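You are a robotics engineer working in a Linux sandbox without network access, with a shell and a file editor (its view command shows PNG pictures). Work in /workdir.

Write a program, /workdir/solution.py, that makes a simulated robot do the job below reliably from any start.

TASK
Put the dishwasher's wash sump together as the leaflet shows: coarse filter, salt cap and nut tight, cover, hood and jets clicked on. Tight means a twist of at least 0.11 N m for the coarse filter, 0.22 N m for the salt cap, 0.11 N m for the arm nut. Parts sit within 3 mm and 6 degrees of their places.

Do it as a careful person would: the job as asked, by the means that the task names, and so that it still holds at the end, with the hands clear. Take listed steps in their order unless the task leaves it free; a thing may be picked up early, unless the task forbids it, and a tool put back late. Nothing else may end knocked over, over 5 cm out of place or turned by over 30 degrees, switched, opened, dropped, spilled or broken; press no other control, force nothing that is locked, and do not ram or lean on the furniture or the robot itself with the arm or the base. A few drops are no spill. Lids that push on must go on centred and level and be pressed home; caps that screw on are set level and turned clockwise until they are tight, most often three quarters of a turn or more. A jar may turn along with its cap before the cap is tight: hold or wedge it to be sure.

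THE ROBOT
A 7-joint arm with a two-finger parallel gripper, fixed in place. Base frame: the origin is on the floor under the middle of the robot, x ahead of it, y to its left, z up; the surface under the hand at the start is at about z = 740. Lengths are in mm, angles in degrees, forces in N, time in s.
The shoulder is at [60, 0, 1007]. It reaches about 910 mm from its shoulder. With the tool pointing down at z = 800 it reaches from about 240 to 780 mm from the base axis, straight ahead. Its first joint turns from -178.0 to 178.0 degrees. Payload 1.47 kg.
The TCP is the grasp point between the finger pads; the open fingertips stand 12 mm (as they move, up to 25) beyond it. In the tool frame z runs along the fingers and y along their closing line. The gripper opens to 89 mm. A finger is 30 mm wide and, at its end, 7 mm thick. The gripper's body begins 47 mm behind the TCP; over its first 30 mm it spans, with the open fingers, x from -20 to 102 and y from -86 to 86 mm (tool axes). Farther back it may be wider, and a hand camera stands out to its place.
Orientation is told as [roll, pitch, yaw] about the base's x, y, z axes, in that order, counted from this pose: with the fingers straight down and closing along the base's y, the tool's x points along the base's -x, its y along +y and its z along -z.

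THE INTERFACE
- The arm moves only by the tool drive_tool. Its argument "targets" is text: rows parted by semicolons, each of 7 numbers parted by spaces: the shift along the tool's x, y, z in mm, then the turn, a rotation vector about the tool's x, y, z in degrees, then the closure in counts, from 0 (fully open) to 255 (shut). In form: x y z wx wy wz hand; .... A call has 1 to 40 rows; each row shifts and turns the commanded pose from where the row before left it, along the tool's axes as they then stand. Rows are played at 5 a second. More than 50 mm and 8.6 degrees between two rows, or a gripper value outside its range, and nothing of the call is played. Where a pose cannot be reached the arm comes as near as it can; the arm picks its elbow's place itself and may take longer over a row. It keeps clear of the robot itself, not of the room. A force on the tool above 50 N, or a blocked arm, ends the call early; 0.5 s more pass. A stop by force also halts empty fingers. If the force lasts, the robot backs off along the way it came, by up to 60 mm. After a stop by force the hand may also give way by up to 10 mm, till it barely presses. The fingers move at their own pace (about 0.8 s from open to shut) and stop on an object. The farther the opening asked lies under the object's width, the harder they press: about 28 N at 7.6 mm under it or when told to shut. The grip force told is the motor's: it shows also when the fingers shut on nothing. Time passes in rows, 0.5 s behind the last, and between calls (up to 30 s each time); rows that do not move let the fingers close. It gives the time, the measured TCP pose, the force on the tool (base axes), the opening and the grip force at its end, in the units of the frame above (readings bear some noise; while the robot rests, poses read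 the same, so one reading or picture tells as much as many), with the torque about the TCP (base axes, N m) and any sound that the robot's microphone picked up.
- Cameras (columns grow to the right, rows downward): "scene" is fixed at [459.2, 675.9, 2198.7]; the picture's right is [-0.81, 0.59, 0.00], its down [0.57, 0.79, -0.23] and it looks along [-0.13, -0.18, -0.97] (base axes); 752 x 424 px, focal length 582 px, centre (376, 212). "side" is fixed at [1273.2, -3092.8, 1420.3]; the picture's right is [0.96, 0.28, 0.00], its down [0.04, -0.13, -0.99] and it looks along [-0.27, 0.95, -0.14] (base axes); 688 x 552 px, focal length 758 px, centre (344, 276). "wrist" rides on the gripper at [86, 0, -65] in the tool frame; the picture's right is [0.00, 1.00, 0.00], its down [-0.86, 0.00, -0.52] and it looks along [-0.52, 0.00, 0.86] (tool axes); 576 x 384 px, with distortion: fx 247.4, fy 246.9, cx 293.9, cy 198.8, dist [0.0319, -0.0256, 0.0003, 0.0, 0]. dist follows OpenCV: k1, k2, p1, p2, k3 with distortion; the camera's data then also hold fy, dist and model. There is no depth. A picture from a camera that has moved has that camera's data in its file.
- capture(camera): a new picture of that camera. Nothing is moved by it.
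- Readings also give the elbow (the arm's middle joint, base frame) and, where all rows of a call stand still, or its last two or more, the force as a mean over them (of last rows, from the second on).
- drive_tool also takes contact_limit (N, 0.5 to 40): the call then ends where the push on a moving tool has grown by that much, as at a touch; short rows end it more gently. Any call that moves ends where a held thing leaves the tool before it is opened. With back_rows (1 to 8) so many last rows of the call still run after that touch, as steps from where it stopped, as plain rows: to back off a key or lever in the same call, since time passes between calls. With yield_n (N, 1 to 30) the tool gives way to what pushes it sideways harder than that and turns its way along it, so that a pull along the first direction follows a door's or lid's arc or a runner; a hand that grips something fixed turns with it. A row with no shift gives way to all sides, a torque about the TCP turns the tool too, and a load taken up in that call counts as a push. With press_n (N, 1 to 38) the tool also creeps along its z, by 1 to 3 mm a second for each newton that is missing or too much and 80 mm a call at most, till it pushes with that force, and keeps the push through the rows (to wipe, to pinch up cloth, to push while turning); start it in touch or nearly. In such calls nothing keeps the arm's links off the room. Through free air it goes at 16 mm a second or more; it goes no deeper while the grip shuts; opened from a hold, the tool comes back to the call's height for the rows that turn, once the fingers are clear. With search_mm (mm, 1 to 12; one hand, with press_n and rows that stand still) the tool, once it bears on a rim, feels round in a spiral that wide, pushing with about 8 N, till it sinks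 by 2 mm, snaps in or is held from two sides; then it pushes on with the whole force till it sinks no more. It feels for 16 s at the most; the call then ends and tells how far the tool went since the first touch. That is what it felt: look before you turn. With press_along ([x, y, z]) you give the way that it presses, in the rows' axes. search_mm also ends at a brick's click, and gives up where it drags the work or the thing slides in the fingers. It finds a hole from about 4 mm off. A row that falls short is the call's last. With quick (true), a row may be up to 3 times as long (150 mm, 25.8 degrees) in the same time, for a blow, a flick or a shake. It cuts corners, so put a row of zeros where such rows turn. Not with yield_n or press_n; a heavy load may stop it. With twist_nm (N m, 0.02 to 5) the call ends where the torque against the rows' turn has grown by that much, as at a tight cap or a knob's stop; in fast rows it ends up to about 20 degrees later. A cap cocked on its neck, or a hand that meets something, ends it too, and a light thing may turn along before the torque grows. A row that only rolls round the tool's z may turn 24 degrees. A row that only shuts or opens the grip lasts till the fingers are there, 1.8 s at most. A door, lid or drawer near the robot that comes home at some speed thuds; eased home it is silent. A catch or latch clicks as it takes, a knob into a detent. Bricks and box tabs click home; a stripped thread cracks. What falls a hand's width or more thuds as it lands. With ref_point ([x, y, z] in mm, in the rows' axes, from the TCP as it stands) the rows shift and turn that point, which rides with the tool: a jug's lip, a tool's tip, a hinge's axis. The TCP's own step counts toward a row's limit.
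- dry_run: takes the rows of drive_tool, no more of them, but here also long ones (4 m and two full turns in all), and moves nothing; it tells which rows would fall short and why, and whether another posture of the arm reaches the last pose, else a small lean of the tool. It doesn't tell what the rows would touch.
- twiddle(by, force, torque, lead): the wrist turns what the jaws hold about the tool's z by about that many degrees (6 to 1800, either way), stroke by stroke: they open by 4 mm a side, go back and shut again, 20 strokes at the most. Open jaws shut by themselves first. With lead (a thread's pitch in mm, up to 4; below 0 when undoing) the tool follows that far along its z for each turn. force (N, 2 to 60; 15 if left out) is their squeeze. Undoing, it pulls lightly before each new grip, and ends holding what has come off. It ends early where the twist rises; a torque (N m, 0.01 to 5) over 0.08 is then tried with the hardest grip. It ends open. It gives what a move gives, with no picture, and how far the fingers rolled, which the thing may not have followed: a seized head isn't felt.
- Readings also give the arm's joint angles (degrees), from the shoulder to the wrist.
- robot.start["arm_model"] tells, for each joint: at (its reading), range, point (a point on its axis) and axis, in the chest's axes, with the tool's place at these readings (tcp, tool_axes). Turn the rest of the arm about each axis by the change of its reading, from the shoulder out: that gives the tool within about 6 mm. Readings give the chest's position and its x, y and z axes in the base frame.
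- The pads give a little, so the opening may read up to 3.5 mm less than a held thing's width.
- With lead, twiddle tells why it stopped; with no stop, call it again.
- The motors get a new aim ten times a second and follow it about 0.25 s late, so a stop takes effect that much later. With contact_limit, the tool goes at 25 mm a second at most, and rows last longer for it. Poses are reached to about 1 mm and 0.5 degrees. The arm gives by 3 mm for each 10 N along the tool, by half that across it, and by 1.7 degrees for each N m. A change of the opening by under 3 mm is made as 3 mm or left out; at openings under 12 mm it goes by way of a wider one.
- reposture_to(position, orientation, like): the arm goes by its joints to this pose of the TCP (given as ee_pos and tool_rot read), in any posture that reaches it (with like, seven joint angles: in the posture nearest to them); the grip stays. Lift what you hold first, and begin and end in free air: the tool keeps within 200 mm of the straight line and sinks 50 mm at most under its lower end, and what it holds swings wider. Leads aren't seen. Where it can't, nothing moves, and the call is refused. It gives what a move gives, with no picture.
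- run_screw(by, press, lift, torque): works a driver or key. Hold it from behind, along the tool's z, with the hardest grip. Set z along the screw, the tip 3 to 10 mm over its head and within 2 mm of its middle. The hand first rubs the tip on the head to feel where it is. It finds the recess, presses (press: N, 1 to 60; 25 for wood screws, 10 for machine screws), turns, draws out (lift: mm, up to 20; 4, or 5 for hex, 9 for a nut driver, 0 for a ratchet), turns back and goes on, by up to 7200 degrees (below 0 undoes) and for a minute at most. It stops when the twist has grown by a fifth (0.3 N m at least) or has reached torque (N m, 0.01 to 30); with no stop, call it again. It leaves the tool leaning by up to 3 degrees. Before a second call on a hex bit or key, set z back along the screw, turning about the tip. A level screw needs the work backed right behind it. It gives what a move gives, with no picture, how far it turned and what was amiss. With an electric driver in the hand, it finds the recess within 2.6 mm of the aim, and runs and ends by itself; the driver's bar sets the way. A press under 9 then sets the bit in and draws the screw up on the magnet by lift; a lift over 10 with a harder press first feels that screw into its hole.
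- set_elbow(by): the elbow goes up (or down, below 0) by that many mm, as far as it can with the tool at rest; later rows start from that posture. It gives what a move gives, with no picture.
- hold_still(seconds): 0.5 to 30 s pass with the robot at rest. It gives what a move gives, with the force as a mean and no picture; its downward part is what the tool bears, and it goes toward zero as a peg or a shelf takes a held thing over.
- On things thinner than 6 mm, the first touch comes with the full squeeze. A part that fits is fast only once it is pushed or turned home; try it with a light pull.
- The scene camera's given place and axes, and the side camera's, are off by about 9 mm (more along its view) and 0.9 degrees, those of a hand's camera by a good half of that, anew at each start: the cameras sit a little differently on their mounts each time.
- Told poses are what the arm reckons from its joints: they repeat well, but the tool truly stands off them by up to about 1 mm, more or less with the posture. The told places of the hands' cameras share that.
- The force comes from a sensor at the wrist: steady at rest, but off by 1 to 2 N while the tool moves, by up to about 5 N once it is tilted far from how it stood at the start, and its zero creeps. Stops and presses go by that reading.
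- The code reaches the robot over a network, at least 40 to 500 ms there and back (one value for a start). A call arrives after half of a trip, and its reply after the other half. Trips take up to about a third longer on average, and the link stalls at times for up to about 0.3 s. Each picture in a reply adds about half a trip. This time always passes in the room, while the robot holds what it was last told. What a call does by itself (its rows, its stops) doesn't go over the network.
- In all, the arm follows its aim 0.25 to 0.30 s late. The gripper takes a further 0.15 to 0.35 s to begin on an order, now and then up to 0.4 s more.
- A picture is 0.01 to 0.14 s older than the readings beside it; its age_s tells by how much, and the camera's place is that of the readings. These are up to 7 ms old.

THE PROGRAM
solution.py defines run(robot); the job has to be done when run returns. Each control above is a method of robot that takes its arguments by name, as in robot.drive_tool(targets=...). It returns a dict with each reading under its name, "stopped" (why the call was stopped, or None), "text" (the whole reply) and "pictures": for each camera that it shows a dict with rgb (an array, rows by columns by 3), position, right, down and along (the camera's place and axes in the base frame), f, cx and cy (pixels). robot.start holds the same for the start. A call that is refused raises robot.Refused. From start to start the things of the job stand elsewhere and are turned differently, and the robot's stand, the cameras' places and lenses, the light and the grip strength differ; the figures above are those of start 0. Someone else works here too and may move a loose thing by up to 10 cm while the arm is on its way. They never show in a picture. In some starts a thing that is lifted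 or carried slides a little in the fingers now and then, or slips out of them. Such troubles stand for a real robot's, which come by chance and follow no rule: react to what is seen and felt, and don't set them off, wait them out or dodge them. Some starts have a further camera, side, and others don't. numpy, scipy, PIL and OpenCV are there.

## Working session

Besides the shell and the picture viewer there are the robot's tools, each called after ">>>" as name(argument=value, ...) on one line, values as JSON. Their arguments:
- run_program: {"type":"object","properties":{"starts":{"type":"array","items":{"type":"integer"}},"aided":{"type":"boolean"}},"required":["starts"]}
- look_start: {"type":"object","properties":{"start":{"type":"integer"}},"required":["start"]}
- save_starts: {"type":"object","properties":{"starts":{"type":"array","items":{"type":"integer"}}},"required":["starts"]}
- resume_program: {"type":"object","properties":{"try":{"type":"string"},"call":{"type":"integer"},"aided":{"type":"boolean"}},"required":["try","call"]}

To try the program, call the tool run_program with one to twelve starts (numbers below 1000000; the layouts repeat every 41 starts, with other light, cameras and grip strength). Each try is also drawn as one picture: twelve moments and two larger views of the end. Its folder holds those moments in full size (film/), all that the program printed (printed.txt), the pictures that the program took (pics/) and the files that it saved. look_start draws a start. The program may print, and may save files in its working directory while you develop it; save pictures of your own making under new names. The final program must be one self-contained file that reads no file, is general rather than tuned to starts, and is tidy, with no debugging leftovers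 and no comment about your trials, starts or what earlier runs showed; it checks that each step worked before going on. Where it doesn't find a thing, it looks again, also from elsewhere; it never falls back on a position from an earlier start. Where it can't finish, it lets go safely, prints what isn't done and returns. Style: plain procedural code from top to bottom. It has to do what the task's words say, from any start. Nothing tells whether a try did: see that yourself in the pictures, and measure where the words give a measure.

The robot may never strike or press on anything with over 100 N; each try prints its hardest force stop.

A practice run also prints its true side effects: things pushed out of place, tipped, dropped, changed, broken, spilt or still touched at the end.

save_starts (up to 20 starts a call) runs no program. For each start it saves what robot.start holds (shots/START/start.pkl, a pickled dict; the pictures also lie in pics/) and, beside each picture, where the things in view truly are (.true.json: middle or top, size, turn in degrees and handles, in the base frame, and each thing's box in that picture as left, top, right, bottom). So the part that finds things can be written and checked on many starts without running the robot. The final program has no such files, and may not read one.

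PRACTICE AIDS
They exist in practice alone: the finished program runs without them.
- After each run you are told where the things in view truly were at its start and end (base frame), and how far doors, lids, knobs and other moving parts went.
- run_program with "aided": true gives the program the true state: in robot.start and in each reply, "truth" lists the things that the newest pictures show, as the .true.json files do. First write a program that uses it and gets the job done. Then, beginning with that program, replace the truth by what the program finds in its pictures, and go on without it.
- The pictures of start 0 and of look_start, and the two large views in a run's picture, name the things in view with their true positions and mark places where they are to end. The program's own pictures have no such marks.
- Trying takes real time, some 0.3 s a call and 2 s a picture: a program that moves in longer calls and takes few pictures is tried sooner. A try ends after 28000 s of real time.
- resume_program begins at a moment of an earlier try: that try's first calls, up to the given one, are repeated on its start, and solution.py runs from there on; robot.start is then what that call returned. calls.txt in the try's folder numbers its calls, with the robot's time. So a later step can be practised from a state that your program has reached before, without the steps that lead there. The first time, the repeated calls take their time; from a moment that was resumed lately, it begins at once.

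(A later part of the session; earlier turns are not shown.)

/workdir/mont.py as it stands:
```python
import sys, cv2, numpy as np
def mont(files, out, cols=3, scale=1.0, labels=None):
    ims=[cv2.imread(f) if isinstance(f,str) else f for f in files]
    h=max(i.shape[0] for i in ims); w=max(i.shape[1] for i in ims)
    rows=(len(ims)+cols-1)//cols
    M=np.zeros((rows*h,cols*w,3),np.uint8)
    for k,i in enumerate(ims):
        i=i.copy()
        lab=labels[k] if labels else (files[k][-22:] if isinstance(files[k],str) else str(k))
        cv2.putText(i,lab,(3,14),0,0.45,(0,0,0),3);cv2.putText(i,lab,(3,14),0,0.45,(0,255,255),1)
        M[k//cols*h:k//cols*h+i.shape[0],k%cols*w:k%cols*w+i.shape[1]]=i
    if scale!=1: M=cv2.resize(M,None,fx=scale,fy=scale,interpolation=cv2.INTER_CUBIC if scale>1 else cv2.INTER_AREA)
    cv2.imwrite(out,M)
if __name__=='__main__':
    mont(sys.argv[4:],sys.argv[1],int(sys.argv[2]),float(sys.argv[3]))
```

```bash
cd /workdir; sed 's/{"joints.*//' $(ls -d runs/*|tail -1)/printed.txt
```

```text
rep t=2.3 [449.8, 99.7, 899.8] [0.0, -0.2, -89.9] F [-0.1, 0.7, 0.2] T [-0.11, -0.01, 0.0] w 88.7 0.0 stop: None {}
clock: 2.3
ee_pos: [449.8, 99.7, 899.8]
tool_rot: [0.0, -0.2, -89.9]
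wrist_force: [-0.1, 0.7, 0.2]
torque: [-0.11, -0.01, 0.0]
width: 88.7
gripper_force: 0.0
joint angles: [15.8, -7.7, -1.4, 137.1, -0.5, 50.6, -75.4]
elbow: [73.0, 2.0, 1304.0]
chest position: [-0.1, 0.1, 1007.0]
chest axes: [[1.0, 0.0, 0.0001], [0.0, 1.0, 0.0], [-0.0001, 0.0, 1.0]]
 [ 0.  0. -5.] 1 err [-0.3 -0.2 -0.5] [0.0, -0.2, -89.8] 3.3 [15.8, -7.1, -1.4, 137.5, -0.5, 49.7, -75.4]
 [ 0.  0. -5.] 1 err [-0.1 -0.4  0.3] [0.0, -0.2, -89.8] 4.2 [15.8, -6.8, -1.4, 137.9, -0.5, 48.9, -75.4]
 [ 0.  0. -5.] 1 err [ 0.  -0.3 -0.1] [0.0, -0.2, -89.8] 5.2 [15.8, -6.2, -1.4, 138.3, -0.5, 47.9, -75.4]
 [ 0.  0. -5.] 1 err [ 0.2 -0.2 -0.6] [0.0, -0.2, -89.8] 6.1 [15.8, -5.5, -1.4, 138.6, -0.5, 47.0, -75.4]
 [0. 0. 5.] 5 err [ 0.2 -0.4  0.6] [0.0, -0.2, -89.8] 7.9 [15.8, -6.2, -1.4, 138.3, -0.5, 48.0, -75.4]
 [0. 0. 5.] 5 err [ 0.1 -0.2 -0.3] [0.0, -0.2, -89.8] 9.6 [15.8, -6.6, -1.4, 137.9, -0.5, 48.8, -75.4]
 [0. 0. 5.] 5 err [ 0.1 -0.1  0. ] [0.0, -0.2, -89.8] 11.3 [15.8, -7.2, -1.3, 137.5, -0.5, 49.7, -75.4]
 [0. 0. 5.] 5 err [ 0.3 -0.2  0.6] [0.0, -0.2, -89.8] 13.1 [15.8, -7.7, -1.3, 137.0, -0.5, 50.7, -75.4]
 [ 0.  0. -1.] 1 err [0.2 0.  0.1] [0.0, -0.2, -89.8] 14.1 [15.8, -7.5, -1.3, 137.1, -0.5, 50.5, -75.4]
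 [ 0.  0. -1.] 1 err [ 0.2 -0.3  0.1] [0.0, -0.2, -89.8] 15.0 [15.8, -7.4, -1.3, 137.2, -0.5, 50.3, -75.4]
 [ 0.  0. -1.] 1 err [ 0.2 -0.2  0. ] [0.0, -0.2, -89.8] 15.9 [15.8, -7.3, -1.3, 137.3, -0.5, 50.1, -75.4]
 [ 0.  0. -1.] 1 err [ 0.3 -0.2 -0.1] [0.0, -0.2, -89.8] 16.9 [15.8, -7.2, -1.3, 137.4, -0.5, 49.9, -75.4]
 [ 0.  0. -1.] 1 err [ 0.2 -0.2  0. ] [0.0, -0.2, -89.8] 17.8 [15.8, -7.1, -1.3, 137.4, -0.5, 49.8, -75.4]
 [ 0.  0. -1.] 1 err [ 0.1 -0.1 -0.3] [0.0, -0.2, -89.8] 18.8 [15.8, -7.0, -1.3, 137.6, -0.5, 49.6, -75.4]
 [0. 0. 0.] 1 err [ 0.2 -0.1 -0.1] [0.0, -0.2, -89.8] 19.7 [15.8, -7.1, -1.3, 137.5, -0.5, 49.6, -75.4]
 [0. 0. 0.] 1 err [ 0.1 -0.1 -0.2] [0.0, -0.2, -89.8] 20.7 [15.8, -7.1, -1.3, 137.5, -0.5, 49.6, -75.4]
 [0. 0. 0.] 1 err [ 0.1 -0.1 -0.2] [0.0, -0.2, -89.8] 21.6 [15.8, -7.1, -1.3, 137.5, -0.5, 49.6, -75.4]
cl [  0.   0. -10.] 5 err [ 0.  -0.4 -0.3] [0.0, -0.2, -89.8] 23.3 [15.8, -6.0, -1.3, 138.3, -0.5, 47.8, -75.4]
cl [  0.   0. -10.] 5 err [-0.2 -0.1  0.1] [0.0, -0.2, -89.8] 25.1 [15.8, -5.0, -1.3, 139.0, -0.5, 46.0, -75.4]
cl [  0.   0. -10.] 5 err [-0.3 -0.2  0. ] [0.0, -0.2, -89.8] 26.8 [15.7, -3.8, -1.3, 139.7, -0.4, 44.2, -75.4]
cl [  0.   0. -10.] 5 err [ 0.1 -0.2  0.2] [0.0, -0.2, -89.8] 28.6 [15.7, -2.6, -1.3, 140.2, -0.4, 42.4, -75.5]
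 [ 0.  0. 20.] 1 err [-0.4  0.4  0.1] [0.0, -0.2, -89.8] 29.5 [15.7, -5.1, -1.2, 139.2, -0.4, 45.9, -75.3]
 [ 0.  0. 20.] 1 err [ 0.3  0.3 -0.3] [0.0, -0.2, -89.8] 30.6 [15.7, -7.1, -1.2, 137.6, -0.5, 49.5, -75.4]
 [ 0.  0. 20.] 1 err [-0.2  0.1  0.1] [0.1, -0.2, -89.8] 31.6 [15.7, -9.0, -1.1, 135.9, -0.5, 53.0, -75.4]
 [ 0.  0. 20.] 1 err [-0.6 -0.1  0.1] [0.1, -0.2, -89.8] 32.5 [15.6, -10.7, -1.1, 134.1, -0.5, 56.6, -75.4]
 [0.25 0.   0.  ] 1 err [ 0.1 -0.6  0.2] [0.0, -0.2, -89.8] 33.5 [15.6, -10.5, -1.2, 133.8, -0.5, 56.7, -75.5]
 [0.25 0.   0.  ] 1 err [-0.2 -0.5  0. ] [0.0, -0.2, -89.8] 34.4 [15.6, -10.5, -1.2, 133.9, -0.5, 56.7, -75.5]
 [0.25 0.   0.  ] 1 err [-0.1  0.7  0. ] [0.0, -0.2, -89.8] 35.3 [15.7, -10.4, -1.1, 133.7, -0.5, 56.7, -75.4]
 [0.25 0.   0.  ] 1 err [-0.4  0.6  0. ] [0.0, -0.2, -89.8] 36.3 [15.7, -10.4, -1.1, 133.8, -0.5, 56.7, -75.4]
 [0.25 0.   0.  ] 1 err [-0.6  0.6  0. ] [0.0, -0.2, -89.8] 37.2 [15.7, -10.4, -1.1, 133.8, -0.5, 56.7, -75.4]
 [0.25 0.   0.  ] 1 err [0.3 0.  0.1] [0.0, -0.2, -89.8] 38.2 [15.6, -10.2, -1.2, 133.6, -0.5, 56.7, -75.4]
 [0.25 0.   0.  ] 1 err [-0.1  0.   0. ] [0.0, -0.2, -89.8] 39.1 [15.6, -10.2, -1.1, 133.6, -0.5, 56.7, -75.4]
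 [0.25 0.   0.  ] 1 err [-0.3  0.   0.1] [0.0, -0.2, -89.8] 40.1 [15.6, -10.2, -1.1, 133.6, -0.5, 56.7, -75.4]
 [-0.25  0.    0.  ] 1 err [-0.1  0.   0.1] [0.0, -0.2, -89.8] 41.0 [15.6, -10.2, -1.1, 133.6, -0.5, 56.7, -75.4]
 [-0.25  0.    0.  ] 1 err [0.2 0.  0.1] [0.0, -0.2, -89.8] 41.9 [15.6, -10.2, -1.1, 133.6, -0.5, 56.7, -75.4]
 [-0.25  0.    0.  ] 1 err [0.4 0.  0.1] [0.0, -0.2, -89.8] 42.9 [15.6, -10.2, -1.1, 133.6, -0.5, 56.7, -75.4]
 [-0.25  0.    0.  ] 1 err [-0.5  0.5  0.2] [0.0, -0.2, -89.8] 43.8 [15.7, -10.4, -1.1, 133.8, -0.5, 56.7, -75.4]
 [-0.25  0.    0.  ] 1 err [-0.1  0.5  0.3] [0.0, -0.2, -89.8] 44.8 [15.7, -10.4, -1.1, 133.8, -0.5, 56.7, -75.4]
 [-0.25  0.    0.  ] 1 err [0.1 0.5 0.3] [0.0, -0.2, -89.8] 45.7 [15.7, -10.4, -1.1, 133.8, -0.5, 56.7, -75.4]
 [-0.25  0.    0.  ] 1 err [0.4 0.5 0.3] [0.0, -0.2, -89.8] 46.7 [15.7, -10.4, -1.1, 133.8, -0.5, 56.7, -75.4]
 [-0.25  0.    0.  ] 1 err [0.6 0.5 0.3] [0.0, -0.2, -89.8] 47.6 [15.7, -10.4, -1.1, 133.8, -0.5, 56.7, -75.4]
 [2. 0. 0.] 1 err [-0.2 -0.1  0.1] [0.0, -0.2, -89.8] 48.7 [15.6, -10.2, -1.2, 133.6, -0.5, 56.7, -75.4]
 [-2.  0.  0.] 1 err [ 0.3  0.5 -0.2] [0.0, -0.2, -89.8] 49.6 [15.7, -10.4, -1.1, 133.8, -0.5, 56.7, -75.3]
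 [2. 0. 0.] 1 err [-0.3 -0.3 -0.2] [0.0, -0.2, -89.8] 50.6 [15.6, -10.2, -1.2, 133.6, -0.5, 56.7, -75.5]
 [-2.  0.  0.] 1 err [-0.2  0.4 -0.1] [0.0, -0.2, -89.8] 51.5 [15.7, -10.5, -1.1, 133.9, -0.5, 56.7, -75.3]
 [2. 0. 0.] 1 err [ 0.1 -0.2  0.1] [0.0, -0.2, -89.8] 52.4 [15.6, -10.1, -1.2, 133.5, -0.5, 56.7, -75.5]
 [-2.  0.  0.] 1 err [-0.4 -0.3 -0.2] [0.0, -0.2, -89.8] 53.4 [15.6, -10.6, -1.1, 134.0, -0.5, 56.6, -75.4]
 [2. 0. 0.] 1 err [ 0.1 -0.2  0.2] [0.0, -0.2, -89.8] 54.3 [15.6, -10.1, -1.2, 133.5, -0.5, 56.7, -75.5]
 [-2.  0.  0.] 1 err [-0.5 -0.2 -0.1] [0.0, -0.2, -89.8] 55.3 [15.6, -10.6, -1.1, 134.0, -0.5, 56.6, -75.4]
rep [-0.2 -0.2  0.2] [0.0, -0.2, -89.8] 56.2
 [0. 0. 0.] 1 err [-0.2 -0.2  0.1] [0.0, -0.2, -89.8] 57.2 [15.6, -10.6, -1.1, 134.0, -0.5, 56.6, -75.4]
rep [-0.2 -0.2  0.1] [0.0, -0.2, -89.8] 58.1
 [0. 0. 0.] 1 err [-0.2 -0.2  0.2] [0.0, -0.2, -89.8] 59.1 [15.6, -10.6, -1.1, 134.0, -0.5, 56.7, -75.4]
rep [-0.2 -0.2  0.2] [0.0, -0.2, -89.8] 60.0
 [0. 0. 0.] 1 err [-0.2 -0.2  0.1] [0.0, -0.2, -89.8] 61.0 [15.6, -10.6, -1.1, 134.0, -0.5, 56.7, -75.4]
would fall short: row 1 (row 1: joint 2, 4 at its end (1 is at the shoulder); short by 87.0 mm and 0.0 degrees; no clear posture reaches the last pose from here; it does with the tool turned by [-30.0, 0.0, 0.0] degrees about the base axes)
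would fall short: row 1 (row 1: the arm is stretched; short by 81.0 mm and 0.0 degrees; no clear posture reaches the last pose from here)
dict_keys(['stopped', 'text', 'would fall short', 'truth', 'pictures'])
```

```bash
cd /workdir; python3 - <<'EOF'
import pickle,cv2,numpy as np
from mont import mont
L=pickle.load(open('runs/006_start3/log.pkl','rb'))
mont([L[i]['rgb'][...,::-1].copy() for i in (0,2,4,6,8,9)],'v/a.png',3,labels=[str(L[i]['width']) for i in (0,2,4,6,8,9)])
EOF
```

```text
(no output)
```

View /workdir/v/a.png

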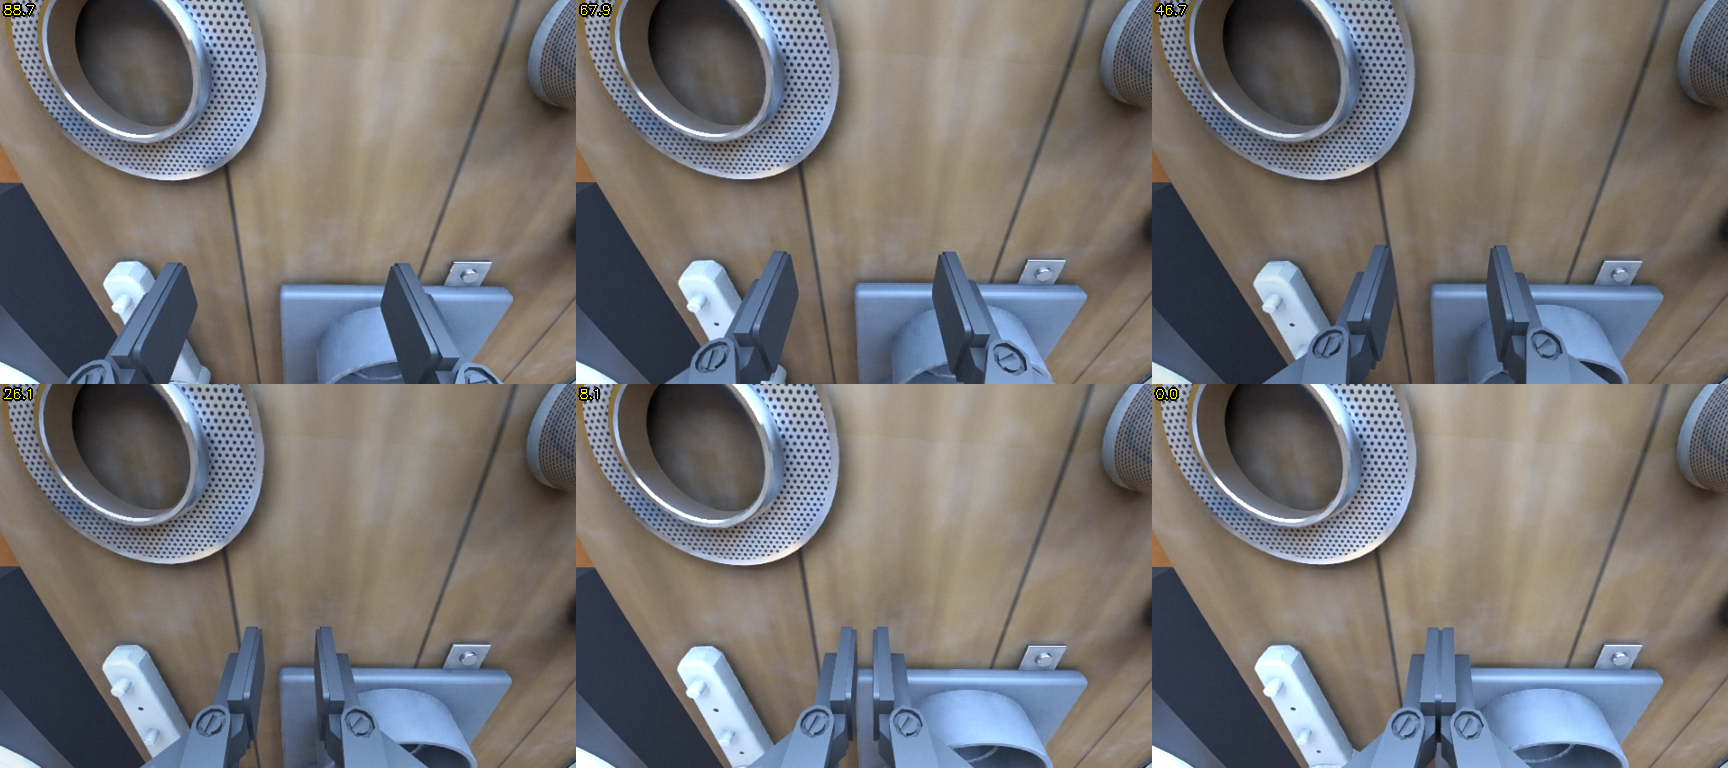

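View /workdir/runs/006_start3/film.png

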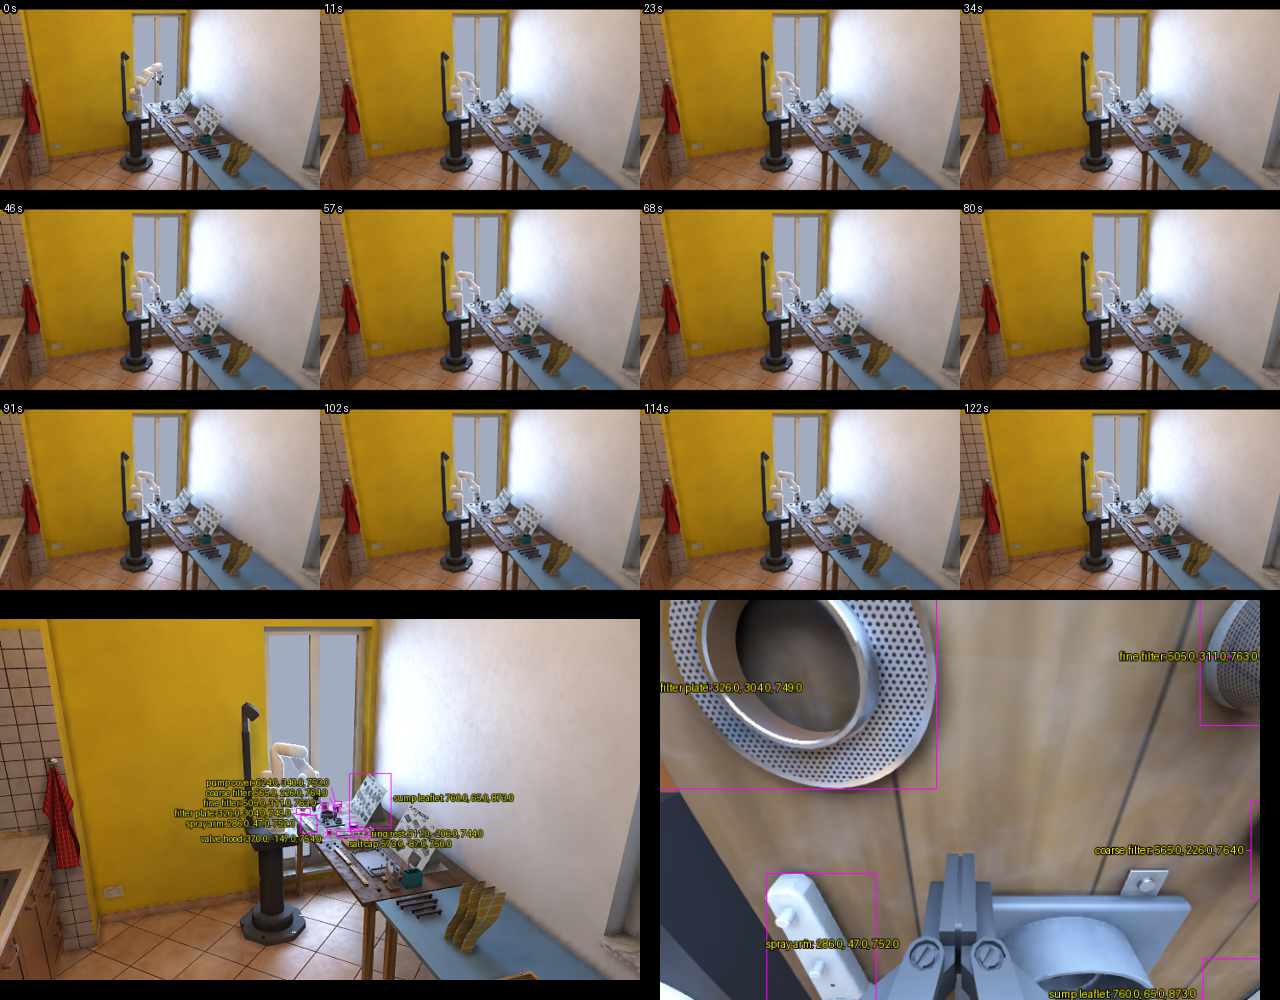

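```bash
cd /workdir; mkdir -p src; cat > src/a_head.py <<'EOF'
"""Assembles the dishwasher's wash sump in the order of its leaflet.

Lengths are in mm, angles in degrees, forces in N.  A tool pose is a position, a heading (the
compass direction of the hand camera's side) and a lean (of the fingers toward that side).
The sump's frame has u toward the leaflet, v along the sump to the left and z up from the table.
"""
from types import SimpleNamespace

import cv2
import numpy as np
from scipy.optimize import least_squares
from scipy.spatial.transform import Rotation

UP = np.array([0.0, 0.0, 1.0])
SHOULDER = np.array([60.0, 0.0, 1007.0])
TABLE_Z = 740.0
FULL_OPENING = 88.7
MAX_SWING = 158.0       # heading against the arm's own bearing that the last joint allows

# Bosses of the sump: u, v, height of the rim, inner radius of the rim.
BOSSES = {
    "bowl": (0.0, 55.0, 42.6, 45.8),
    "pump": (-44.2, -26.3, 32.7, 18.3),
    "valve": (-48.2, -83.4, 30.7, 9.4),
    "salt": (37.9, -75.5, 42.9, 16.8),
    "tower": (33.8, -16.8, 83.5, 13.1),
}

W = SimpleNamespace()   # what is known about the robot and the work


class Failure(Exception):
    """A step that could not be done."""

EOF
cat > src/b_motion.py <<'EOF'

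# ---------------------------------------------------------------- moving the arm

def wrap(angle):
    return (angle + 180.0) % 360.0 - 180.0


def direction(angle):
    return np.array([np.cos(np.radians(angle)), np.sin(np.radians(angle)), 0.0])


def bearing(point):
    return np.degrees(np.arctan2(point[1] - SHOULDER[1], point[0] - SHOULDER[0]))


def reach(point):
    return np.hypot(point[0] - SHOULDER[0], point[1] - SHOULDER[1])


def tool_axes(heading, lean=0.0):
    """The tool's x, y and z as columns."""
    c, s = np.cos(np.radians(lean)), np.sin(np.radians(lean))
    x, z = c * direction(heading) + s * UP, s * direction(heading) - c * UP
    return np.column_stack([x, np.cross(z, x), z])


def heading_and_lean(axes):
    heading = np.degrees(np.arctan2(axes[0, 1], -axes[1, 1]))
    return heading, np.degrees(np.arctan2(axes[2, 0], -axes[2, 2]))


def measured_pose():
    turn = Rotation.from_euler("xyz", W.reading["tool_rot"], degrees=True).as_matrix()
    return np.array(W.reading["ee_pos"], float), turn @ np.diag([-1.0, 1.0, -1.0])


def tip_length(opening):
    """How far the fingertips stand beyond the TCP."""
    return np.interp(opening, [0, 16, 26, 37, 47, 58, 68, 78, 89],
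                     [24.4, 25.3, 25.2, 24.6, 23.4, 21.6, 19.4, 16.6, 12.5])


def counts(opening):
    return int(np.clip(round(255 * (1 - opening / FULL_OPENING)), 0, 255))


def reposture(position, heading, lean=0.0, like=None):
    """Go to a pose by the joints; afterwards the commanded pose is known exactly."""
    axes = tool_axes(heading, lean)
    angles = Rotation.from_matrix(axes @ np.diag([-1.0, 1.0, -1.0])).as_euler("xyz", degrees=True)
    W.reading = W.robot.reposture_to(position=[float(x) for x in position],
                                     orientation=[float(x) for x in angles],
                                     like=[float(x) for x in like or W.reading["joint angles"]])
    W.position, W.axes = np.array(position, float), axes


def drive(poses, **options):
    """Play a list of (position, axes) as rows; returns why it stopped early, or None."""
    for first in range(0, len(poses), 40):
        rows = []
        for position, axes in poses[first:first + 40]:
            shift = W.axes.T @ (position - W.position)
            turn = Rotation.from_matrix(W.axes.T @ axes).as_rotvec(degrees=True)
            rows.append(" ".join("%.3f" % x for x in [*shift, *turn]) + " %d" % W.closure)
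            W.position, W.axes = position, axes
        W.reading = W.robot.drive_tool(targets="; ".join(rows), **options)
        if W.reading["stopped"]:
            return W.reading["stopped"]
    return None


def path_to(position, heading, lean, step):
    """Poses along a straight line that bends round the robot, with the wrist within its range."""
    start, position = W.position, np.array(position, float)
    heading0, lean0 = heading_and_lean(W.axes)
    heading0 = bearing(start) + wrap(heading0 - bearing(start))
    heading = bearing(position) + wrap(heading - bearing(position))
    swing0, swing = heading0 - bearing(start), heading - bearing(position)
    nearest = min(reach(start), reach(position), 300.0)
    t = np.linspace(0, 1, 201)
    points = start + t[:, None] * (position - start)
    flat = points[:, :2] - SHOULDER[:2]
    points[:, :2] = SHOULDER[:2] + flat * np.maximum(1, nearest / np.hypot(*flat.T))[:, None]
    headings = heading0 + t * (heading - heading0)
    limit = max(abs(swing0), abs(swing), MAX_SWING)
    headings = np.clip(headings, bearing(points.T) - limit, bearing(points.T) + limit)
    leans = lean0 + t * (lean - lean0)
    cost = np.maximum(np.linalg.norm(np.diff(points, axis=0), axis=1) / step,
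                      np.hypot(np.diff(headings), np.diff(leans)) / 7.5)
    cost = np.r_[0, np.cumsum(cost + 1e-9)]
    marks = np.linspace(0, cost[-1], int(np.ceil(cost[-1])) + 1)[1:]
    table = np.column_stack([np.interp(marks, cost, x) for x in (*points.T, headings, leans)])
    return [(row[:3], tool_axes(row[3], row[4])) for row in table]


def move(position, heading=None, lean=None, step=40.0, **options):
    """Move in free air and come to rest."""
    now = heading_and_lean(W.axes)
    poses = path_to(position, now[0] if heading is None else heading,
                    now[1] if lean is None else lean, step)
    stopped = drive(poses + poses[-1:], **options)
    if stopped:
        W.position, W.axes = measured_pose()
    return stopped


def set_opening(opening):
    W.closure = counts(opening)
    drive([(W.position, W.axes)])
    return W.reading["width"]

EOF
cat > src/c_camera.py <<'EOF'

# ---------------------------------------------------------------- the hand camera

def make_view(picture):
    """A picture with the pose that it was taken from and its colour gradients."""
    position, axes = measured_pose()
    u, _, vt = np.linalg.svd(np.array([picture["right"], picture["down"], picture["along"]], float))
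    view = SimpleNamespace(
        told_axes=u @ vt, told_place=np.array(picture["position"], float), tcp=position, tool=axes,
        focal=np.array([picture["f"], picture["fy"]]), centre=np.array([picture["cx"], picture["cy"]]),
        dist=np.array(picture["dist"], float), opening=W.reading["width"], rgb=picture["rgb"])
    view.tone = cv2.GaussianBlur(np.sqrt(view.rgb.astype(np.float32) + 5), (0, 0), 0.7)
    view.gx, view.gy = cv2.Scharr(view.tone, -1, 1, 0) / 32, cv2.Scharr(view.tone, -1, 0, 1) / 32
    return view


def look():
    return make_view(W.robot.capture(camera="wrist")["pictures"]["wrist"])


def camera(view, mount=None):
    """The camera's true axes (rows) and place; mount is its error: three turns, three shifts."""
    mount = W.mount if mount is None else mount
    turn = cv2.Rodrigues(np.radians(mount[:3]))[0]
    return turn @ view.told_axes, view.told_place + view.told_axes.T @ mount[3:]


def project(view, points, mount=None):
    axes, place = camera(view, mount)
    local = (points - place) @ axes.T
    flat = local[..., :2] / np.maximum(local[..., 2:], 1.0)
    r2 = np.minimum((flat ** 2).sum(-1, keepdims=True), 2.5)
    k1, k2, p1 = view.dist[:3]
    bent = flat * (1 + k1 * r2 + k2 * r2 ** 2 + 2 * p1 * flat[..., 1:]) + p1 * r2 * np.array([0, 1])
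    return bent * view.focal + view.centre


def sample(image, pixels):
    flat = pixels.reshape(-1, pixels.shape[-2], 2).astype(np.float32)
    values = cv2.remap(image, flat[..., 0], flat[..., 1], cv2.INTER_LINEAR, borderMode=cv2.BORDER_REPLICATE)
    return values.reshape(pixels.shape[:-1] + image.shape[2:])


def finger_mask(view):
    """1 where the picture shows the room, 0 on the fingers and at the border."""
    if not hasattr(view, "clear"):
        view.clear = np.zeros(view.rgb.shape[:2], np.float32)
        view.clear[3:-3, 3:-3] = 1
        half, tip = view.opening / 2, tip_length(view.opening)
        for side in (-1, 1):
            for x, y0, y1, z0, z1 in ((15.5, -0.8, 8.5, tip + 0.8, tip - 45), (16, 0, 14, tip - 12, tip - 45),
                                      (19, 0, 24, tip - 30, tip - 60), (21, 6, 38, tip - 45, tip - 80)):
                corners = np.array([[a, side * (half + b), c] for a in (-x, x) for b in (y0, y1) for c in (z0, z1)])
                pixels = project(view, view.tcp + corners @ view.tool.T)
                cv2.fillConvexPoly(view.clear, cv2.convexHull(np.round(pixels).astype(np.int32)), 0)
    return view.clear


def pose_to_see(target, distance, heading, lean):
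    """Where the TCP has to be for the camera to look at the target from that distance."""
    local = np.array([86.0, 0.0, -65.0]) + distance * np.array([-0.518, 0.0, 0.856])
    return np.asarray(target, float) - tool_axes(heading, lean) @ local


def find_edges(view, points, tangents, outward, sign, span):
    """The strongest edge across each projected model point, within span pixels.

    sign is +1 where the picture gets brighter outward, -1 where it gets darker, 0 for any change.
    Returns the edge pixels, their normals and their strengths (0 where there is none)."""
    pixels = project(view, points)
    along = project(view, points + 0.1 * tangents) - pixels
    normals = along[:, ::-1] * [1, -1] / (np.linalg.norm(along, axis=1, keepdims=True) + 1e-9)
    normals *= np.where(((project(view, points + 0.1 * outward) - pixels) * normals).sum(1) < 0, -1, 1)[:, None]
    steps = np.arange(-span, span + 0.01, 0.25)
    line = pixels[:, None] + steps[:, None] * normals[:, None]
    slope = sample(view.gx, line) * normals[:, None, :1] + sample(view.gy, line) * normals[:, None, 1:]
    sign = np.broadcast_to(sign, len(points))[:, None]
    slope = np.where(sign == 0, np.sqrt((slope ** 2).mean(-1)), sign * slope.mean(-1))
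    best, peak = slope.argmax(1), slope.max(1)
    weights = np.maximum(0, slope - 0.7 * peak[:, None]) * (abs(steps - steps[best][:, None]) < 1.6)
    offset = (weights * steps).sum(1) / (weights.sum(1) + 1e-9)
    valid = (best > 0) & (best < len(steps) - 1) & (peak > 0.1) & (sample(finger_mask(view), line).min(1) > 0.5)
    return pixels + offset[:, None] * normals, normals, peak * valid

EOF
cat > src/d_sump.py <<'EOF'

# ---------------------------------------------------------------- the sump

def on_sump(u, v, z=0.0, sump=None):
    """A point of the sump's frame in the base frame; sump is x, y, table height and turn."""
    sump = W.sump if sump is None else sump
    u, v, z = (np.asarray(a, float)[..., None] for a in (u, v, z))
    return sump[:3] + u * direction(sump[3]) + v * direction(sump[3] + 90) + z * UP


def in_sump(point):
    offset = np.asarray(point, float) - W.sump[:3]
    return np.stack([offset @ direction(W.sump[3]), offset @ direction(W.sump[3] + 90), offset[..., 2]], -1)


def circle_response(view, grid, radius, cell):
    """How well a circle that is darker inside fits at each point of a level grid."""
    pixels = project(view, grid)
    grey = cv2.GaussianBlur(sample(view.tone.mean(2), pixels), (0, 0), 0.6)
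    gx, gy = cv2.Scharr(grey, -1, 1, 0) / 32, cv2.Scharr(grey, -1, 0, 1) / 32
    weight = (sample(finger_mask(view), pixels) > 0.5) / (np.hypot(gx, gy) + 0.25)
    size = int(radius / cell) + 3
    y, x = np.mgrid[-size:size + 1, -size:size + 1]
    distance = np.hypot(x, y) + 1e-6
    ring = np.exp(-0.5 * ((distance - radius / cell) / 0.6) ** 2)
    ring /= ring.sum()
    return (cv2.filter2D(gx * weight, -1, ring * x / distance) + cv2.filter2D(gy * weight, -1, ring * y / distance))


def detect_sump(view):
    """The best place for the pattern of the sump's four rims in one picture, and its score."""
    cell = 2.0
    corner = np.array([-100.0, -500.0])
    grid = np.stack(np.meshgrid(corner[0] + cell * np.arange(500), corner[1] + cell * np.arange(700), [0.0]), -1)[:, :, 0]
    rims = [BOSSES[name] for name in ("bowl", "pump", "valve", "salt")]
    maps = [circle_response(view, grid + (TABLE_Z + z) * UP, r, cell).astype(np.float32) for _, _, z, r in rims]
    maps = [cv2.dilate(m, np.ones((2, 2), np.uint8)) for m in maps]
    best = (-1.0, None)
    for turn in np.arange(-180.0, 180.0, 2.0):
        total = 0
        for (u, v, _, _), response in zip(rims, maps):
            dx, dy, _ = (u * direction(turn) + v * direction(turn + 90)) / cell
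            total = total + cv2.warpAffine(response, np.array([[1, 0, -dx], [0, 1, -dy]]), response.shape[::-1])
        row, column = np.unravel_index(total.argmax(), total.shape)
        if total[row, column] / 4 > best[0]:
            best = (total[row, column] / 4, np.array([*grid[row, column, :2], TABLE_Z, turn]))
    return best


def rim_points(names, sump):
    """Points round the named rims, with their tangents, outward directions and edge signs."""
    angles = np.arange(0, 360, 7.5)
    outward = np.tile(np.column_stack([np.cos(np.radians(angles)), np.sin(np.radians(angles)), 0 * angles]), (len(names), 1))
    u, v, z, radius = np.repeat([BOSSES[name] for name in names], len(angles), axis=0).T
    signs = np.repeat([name != "tower" for name in names], len(angles)).astype(int)
    return on_sump(u, v, z, sump) + radius[:, None] * outward, np.cross(UP, outward), outward, signs


def calibrate(views, spans):
    """Fit the camera's mount and the sump's pose to the rims; returns the share of edges that agree."""
    names = list(BOSSES)
    for span in spans:
        points, tangents, outward, signs = rim_points(names, W.sump)
        edges = [find_edges(view, points, tangents, outward, signs, span) for view in views]

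        def errors(x):
            model = rim_points(names, x[6:])[0]
            parts = [((project(view, model, x[:6]) - pixels) * normals).sum(1)[strength > 0]
                     for view, (pixels, normals, strength) in zip(views, edges)]
            return np.concatenate(parts + [x[:3] / 1.5, x[3:6] / 15, [(x[8] - TABLE_Z) / 1.5]])

        fit = least_squares(errors, np.r_[W.mount, W.sump], loss="cauchy", f_scale=max(0.4, span / 6), max_nfev=15)
        W.mount, W.sump = fit.x[:6], fit.x[6:]
    return (abs(fit.fun) < 0.6).sum() / (len(views) * len(points))


def find_sump():
    """Look over the table from above until the sump shows."""
    first = bearing(W.position)
    reposture(SHOULDER + 400 * direction(first) + 70 * UP, first, 31, like=[first, 0, 0, 120, 0, 30, 0])
    set_opening(4)
    best = (-1.0, None)
    for distance, angle in ((450, 25), (450, -10), (450, 55), (350, 10), (550, 40), (400, -45), (400, 85)):
        move(SHOULDER + distance * direction(angle) + 50 * UP, angle, 31)
        view = look()
        best = max(best, detect_sump(view), key=lambda found: found[0])
        note("sump score", best)
        if best[0] > 0.45:
            return best[1]
    raise Failure("the sump was not found")


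def measure_sump():
    """Walk round the sump to learn its pose and how the camera truly sits on the hand."""
    W.sump = find_sump()
    views = []
    for swing, lean, distance in ((0, 31, 230), (50, 10, 240), (100, -12, 240), (150, 0, 260), (75, 31, 200),
                                  (-25, 10, 260), (-75, 31, 200), (-150, 0, 240), (-100, -12, 240), (-50, 20, 300)):
        heading = bearing(W.sump) + swing
        move(pose_to_see(on_sump(0, -10, 45), distance, heading, lean), heading, lean)
        views.append(look())
    guesses = [detect_sump(view) for view in views]
    W.guesses = guesses
    W.sump = align_views(views, guesses)
    agreement = calibrate(views, (3, 2, 1.5, 1.5))
    note("sump", W.sump.round(2), "mount", W.mount.round(2), "agreement", agreement)
    if agreement < 0.4:
        raise Failure("the sump's rims could not be measured")
    return views


def align_views(views, guesses):
    """A first mount and sump pose that explain where each picture puts the sump."""
    rims = np.array(list(BOSSES.values())).T[:3]
    seen = [(view, project(view, on_sump(*rims, sump))) for view, (score, sump) in zip(views, guesses)
            if score > 0.3 and np.linalg.norm(sump[:2] - W.sump[:2]) < 40 and abs(wrap(sump[3] - W.sump[3])) < 12]
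    if len(seen) < 4:
        raise Failure("the sump was lost from sight")

    def errors(x):
        parts = [(project(view, on_sump(*rims, x[6:]), x[:6]) - pixels).ravel() for view, pixels in seen]
        return np.concatenate(parts + [x[:3] / 0.3, x[3:6] / 2, [(x[8] - TABLE_Z) * 3]])

    fit = least_squares(errors, np.r_[W.mount, W.sump], loss="soft_l1")
    W.mount = fit.x[:6]
    return fit.x[6:]


def survey():
    """Pictures from above of the whole work area."""
    views = []
    for u, v in ((-110, -250), (90, -250), (90, 0), (90, 260), (-110, 260), (-110, 0)):
        move(pose_to_see(on_sump(u, v), 300, W.sump[3], 31), W.sump[3], 31)
        views.append(look())
    return views

EOF
cat > src/dev.py <<'EOF'

import pickle
LOG = []
def note(*a): print('[%.0f]' % W.reading['clock'], *a)
def show(tag=''):
    r=W.reading; print(tag,'t=%.1f'%r['clock'],r['ee_pos'],r['tool_rot'],'F',r['wrist_force'],'T',r['torque'],'w',r['width'],r['gripper_force'],'stop:',r['stopped'],{k:v for k,v in r.items() if k not in('clock','ee_pos','tool_rot','wrist_force','torque','width','gripper_force','stopped','text','pictures','joint angles','elbow','chest position','chest axes','truth','arm_model') and not k.startswith('joints allow')})
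def look():
    r = W.robot.capture(camera="wrist")
    v = make_view(r["pictures"]["wrist"])
    W.truth = r.get('truth')
    LOG.append(dict(picture=r["pictures"]["wrist"], reading={k:W.reading[k] for k in ('ee_pos','tool_rot','width','clock','joint angles')}, truth=r.get('truth'), tag=getattr(W,'tag','')))
    v.index = len(LOG)-1
    return v
def dump(**kw):
    pickle.dump(dict(log=LOG, mount=W.mount, sump=getattr(W,'sump',None), **kw), open('log.pkl','wb'))
def begin(robot):
    W.robot, W.reading, W.closure, W.mount = robot, robot.start, 0, np.zeros(6)
    W.position, W.axes = measured_pose()
    LOG.clear()
EOF
cat > e5.py <<'EOF'
def run(robot):
    begin(robot)
    try:
        W.tag='cal'; measure_sump()
        print([round(float(g[0]),2) for g in W.guesses])
        W.tag='survey'; survey()
    finally: dump()
EOF
cat src/[a-d]_*.py src/dev.py e5.py > solution.py
cat > off.py <<'EOF'
import glob,pickle,json,sys,time
exec(''.join(open(f).read() for f in sorted(glob.glob('/workdir/src/[a-y]_*.py'))))
exec(open('/workdir/src/dev.py').read())
from mont import mont
def load(d):
    D=pickle.load(open(d+'/log.pkl','rb')); W.mount=D['mount'];W.sump=D['sump'];V=[]
    for e in D['log']:
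        W.reading=e['reading']; v=make_view(e['picture']); v.tag=e['tag']; v.truth=e['truth']; v.clock=e['reading']['clock']; v.index=len(V); V.append(v)
    return V
EOF
python3 - <<'EOF'
exec(open('off.py').read())
W.mount=np.zeros(6)
for s in range(0,30,2):
    d=pickle.load(open(f'shots/{s}/start.pkl','rb')); W.reading=d
    v=make_view(d['pictures']['wrist']); t=time.time(); print(s,detect_sump(v),round(time.time()-t,2))
EOF
```

```text
0 (np.float32(0.557107), array([322., 470., 740.,  44.])) 0.99
2 (np.float32(0.8045355), array([310., 474., 740.,  46.])) 0.9
4 (np.float32(0.713657), array([308., 394., 740.,  46.])) 0.91
6 (np.float32(0.8024975), array([392., 466., 740.,  46.])) 1.11
8 (np.float32(0.68164295), array([312., 398., 740.,  44.])) 0.96
10 (np.float32(0.6142848), array([384., 464., 740.,  46.])) 0.88
12 (np.float32(0.6717951), array([354., 432., 740.,  46.])) 0.92
14 (np.float32(0.81471896), array([440.,  12., 740.,   0.])) 0.89
16 (np.float32(0.71480495), array([458.,  60., 740.,   0.])) 0.9
18 (np.float32(0.5794561), array([424., 438., 740.,  46.])) 0.86
20 (np.float32(0.7712189), array([452., -34., 740.,   0.])) 0.92
22 (np.float32(0.7126081), array([310., 466., 740.,  46.])) 0.97
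24 (np.float32(0.7955854), array([506., 210., 740.,   0.])) 0.93
26 (np.float32(0.7187586), array([458.,  22., 740.,   0.])) 0.96
28 (np.float32(0.81120414), array([392., 472., 740.,  44.])) 0.96
```

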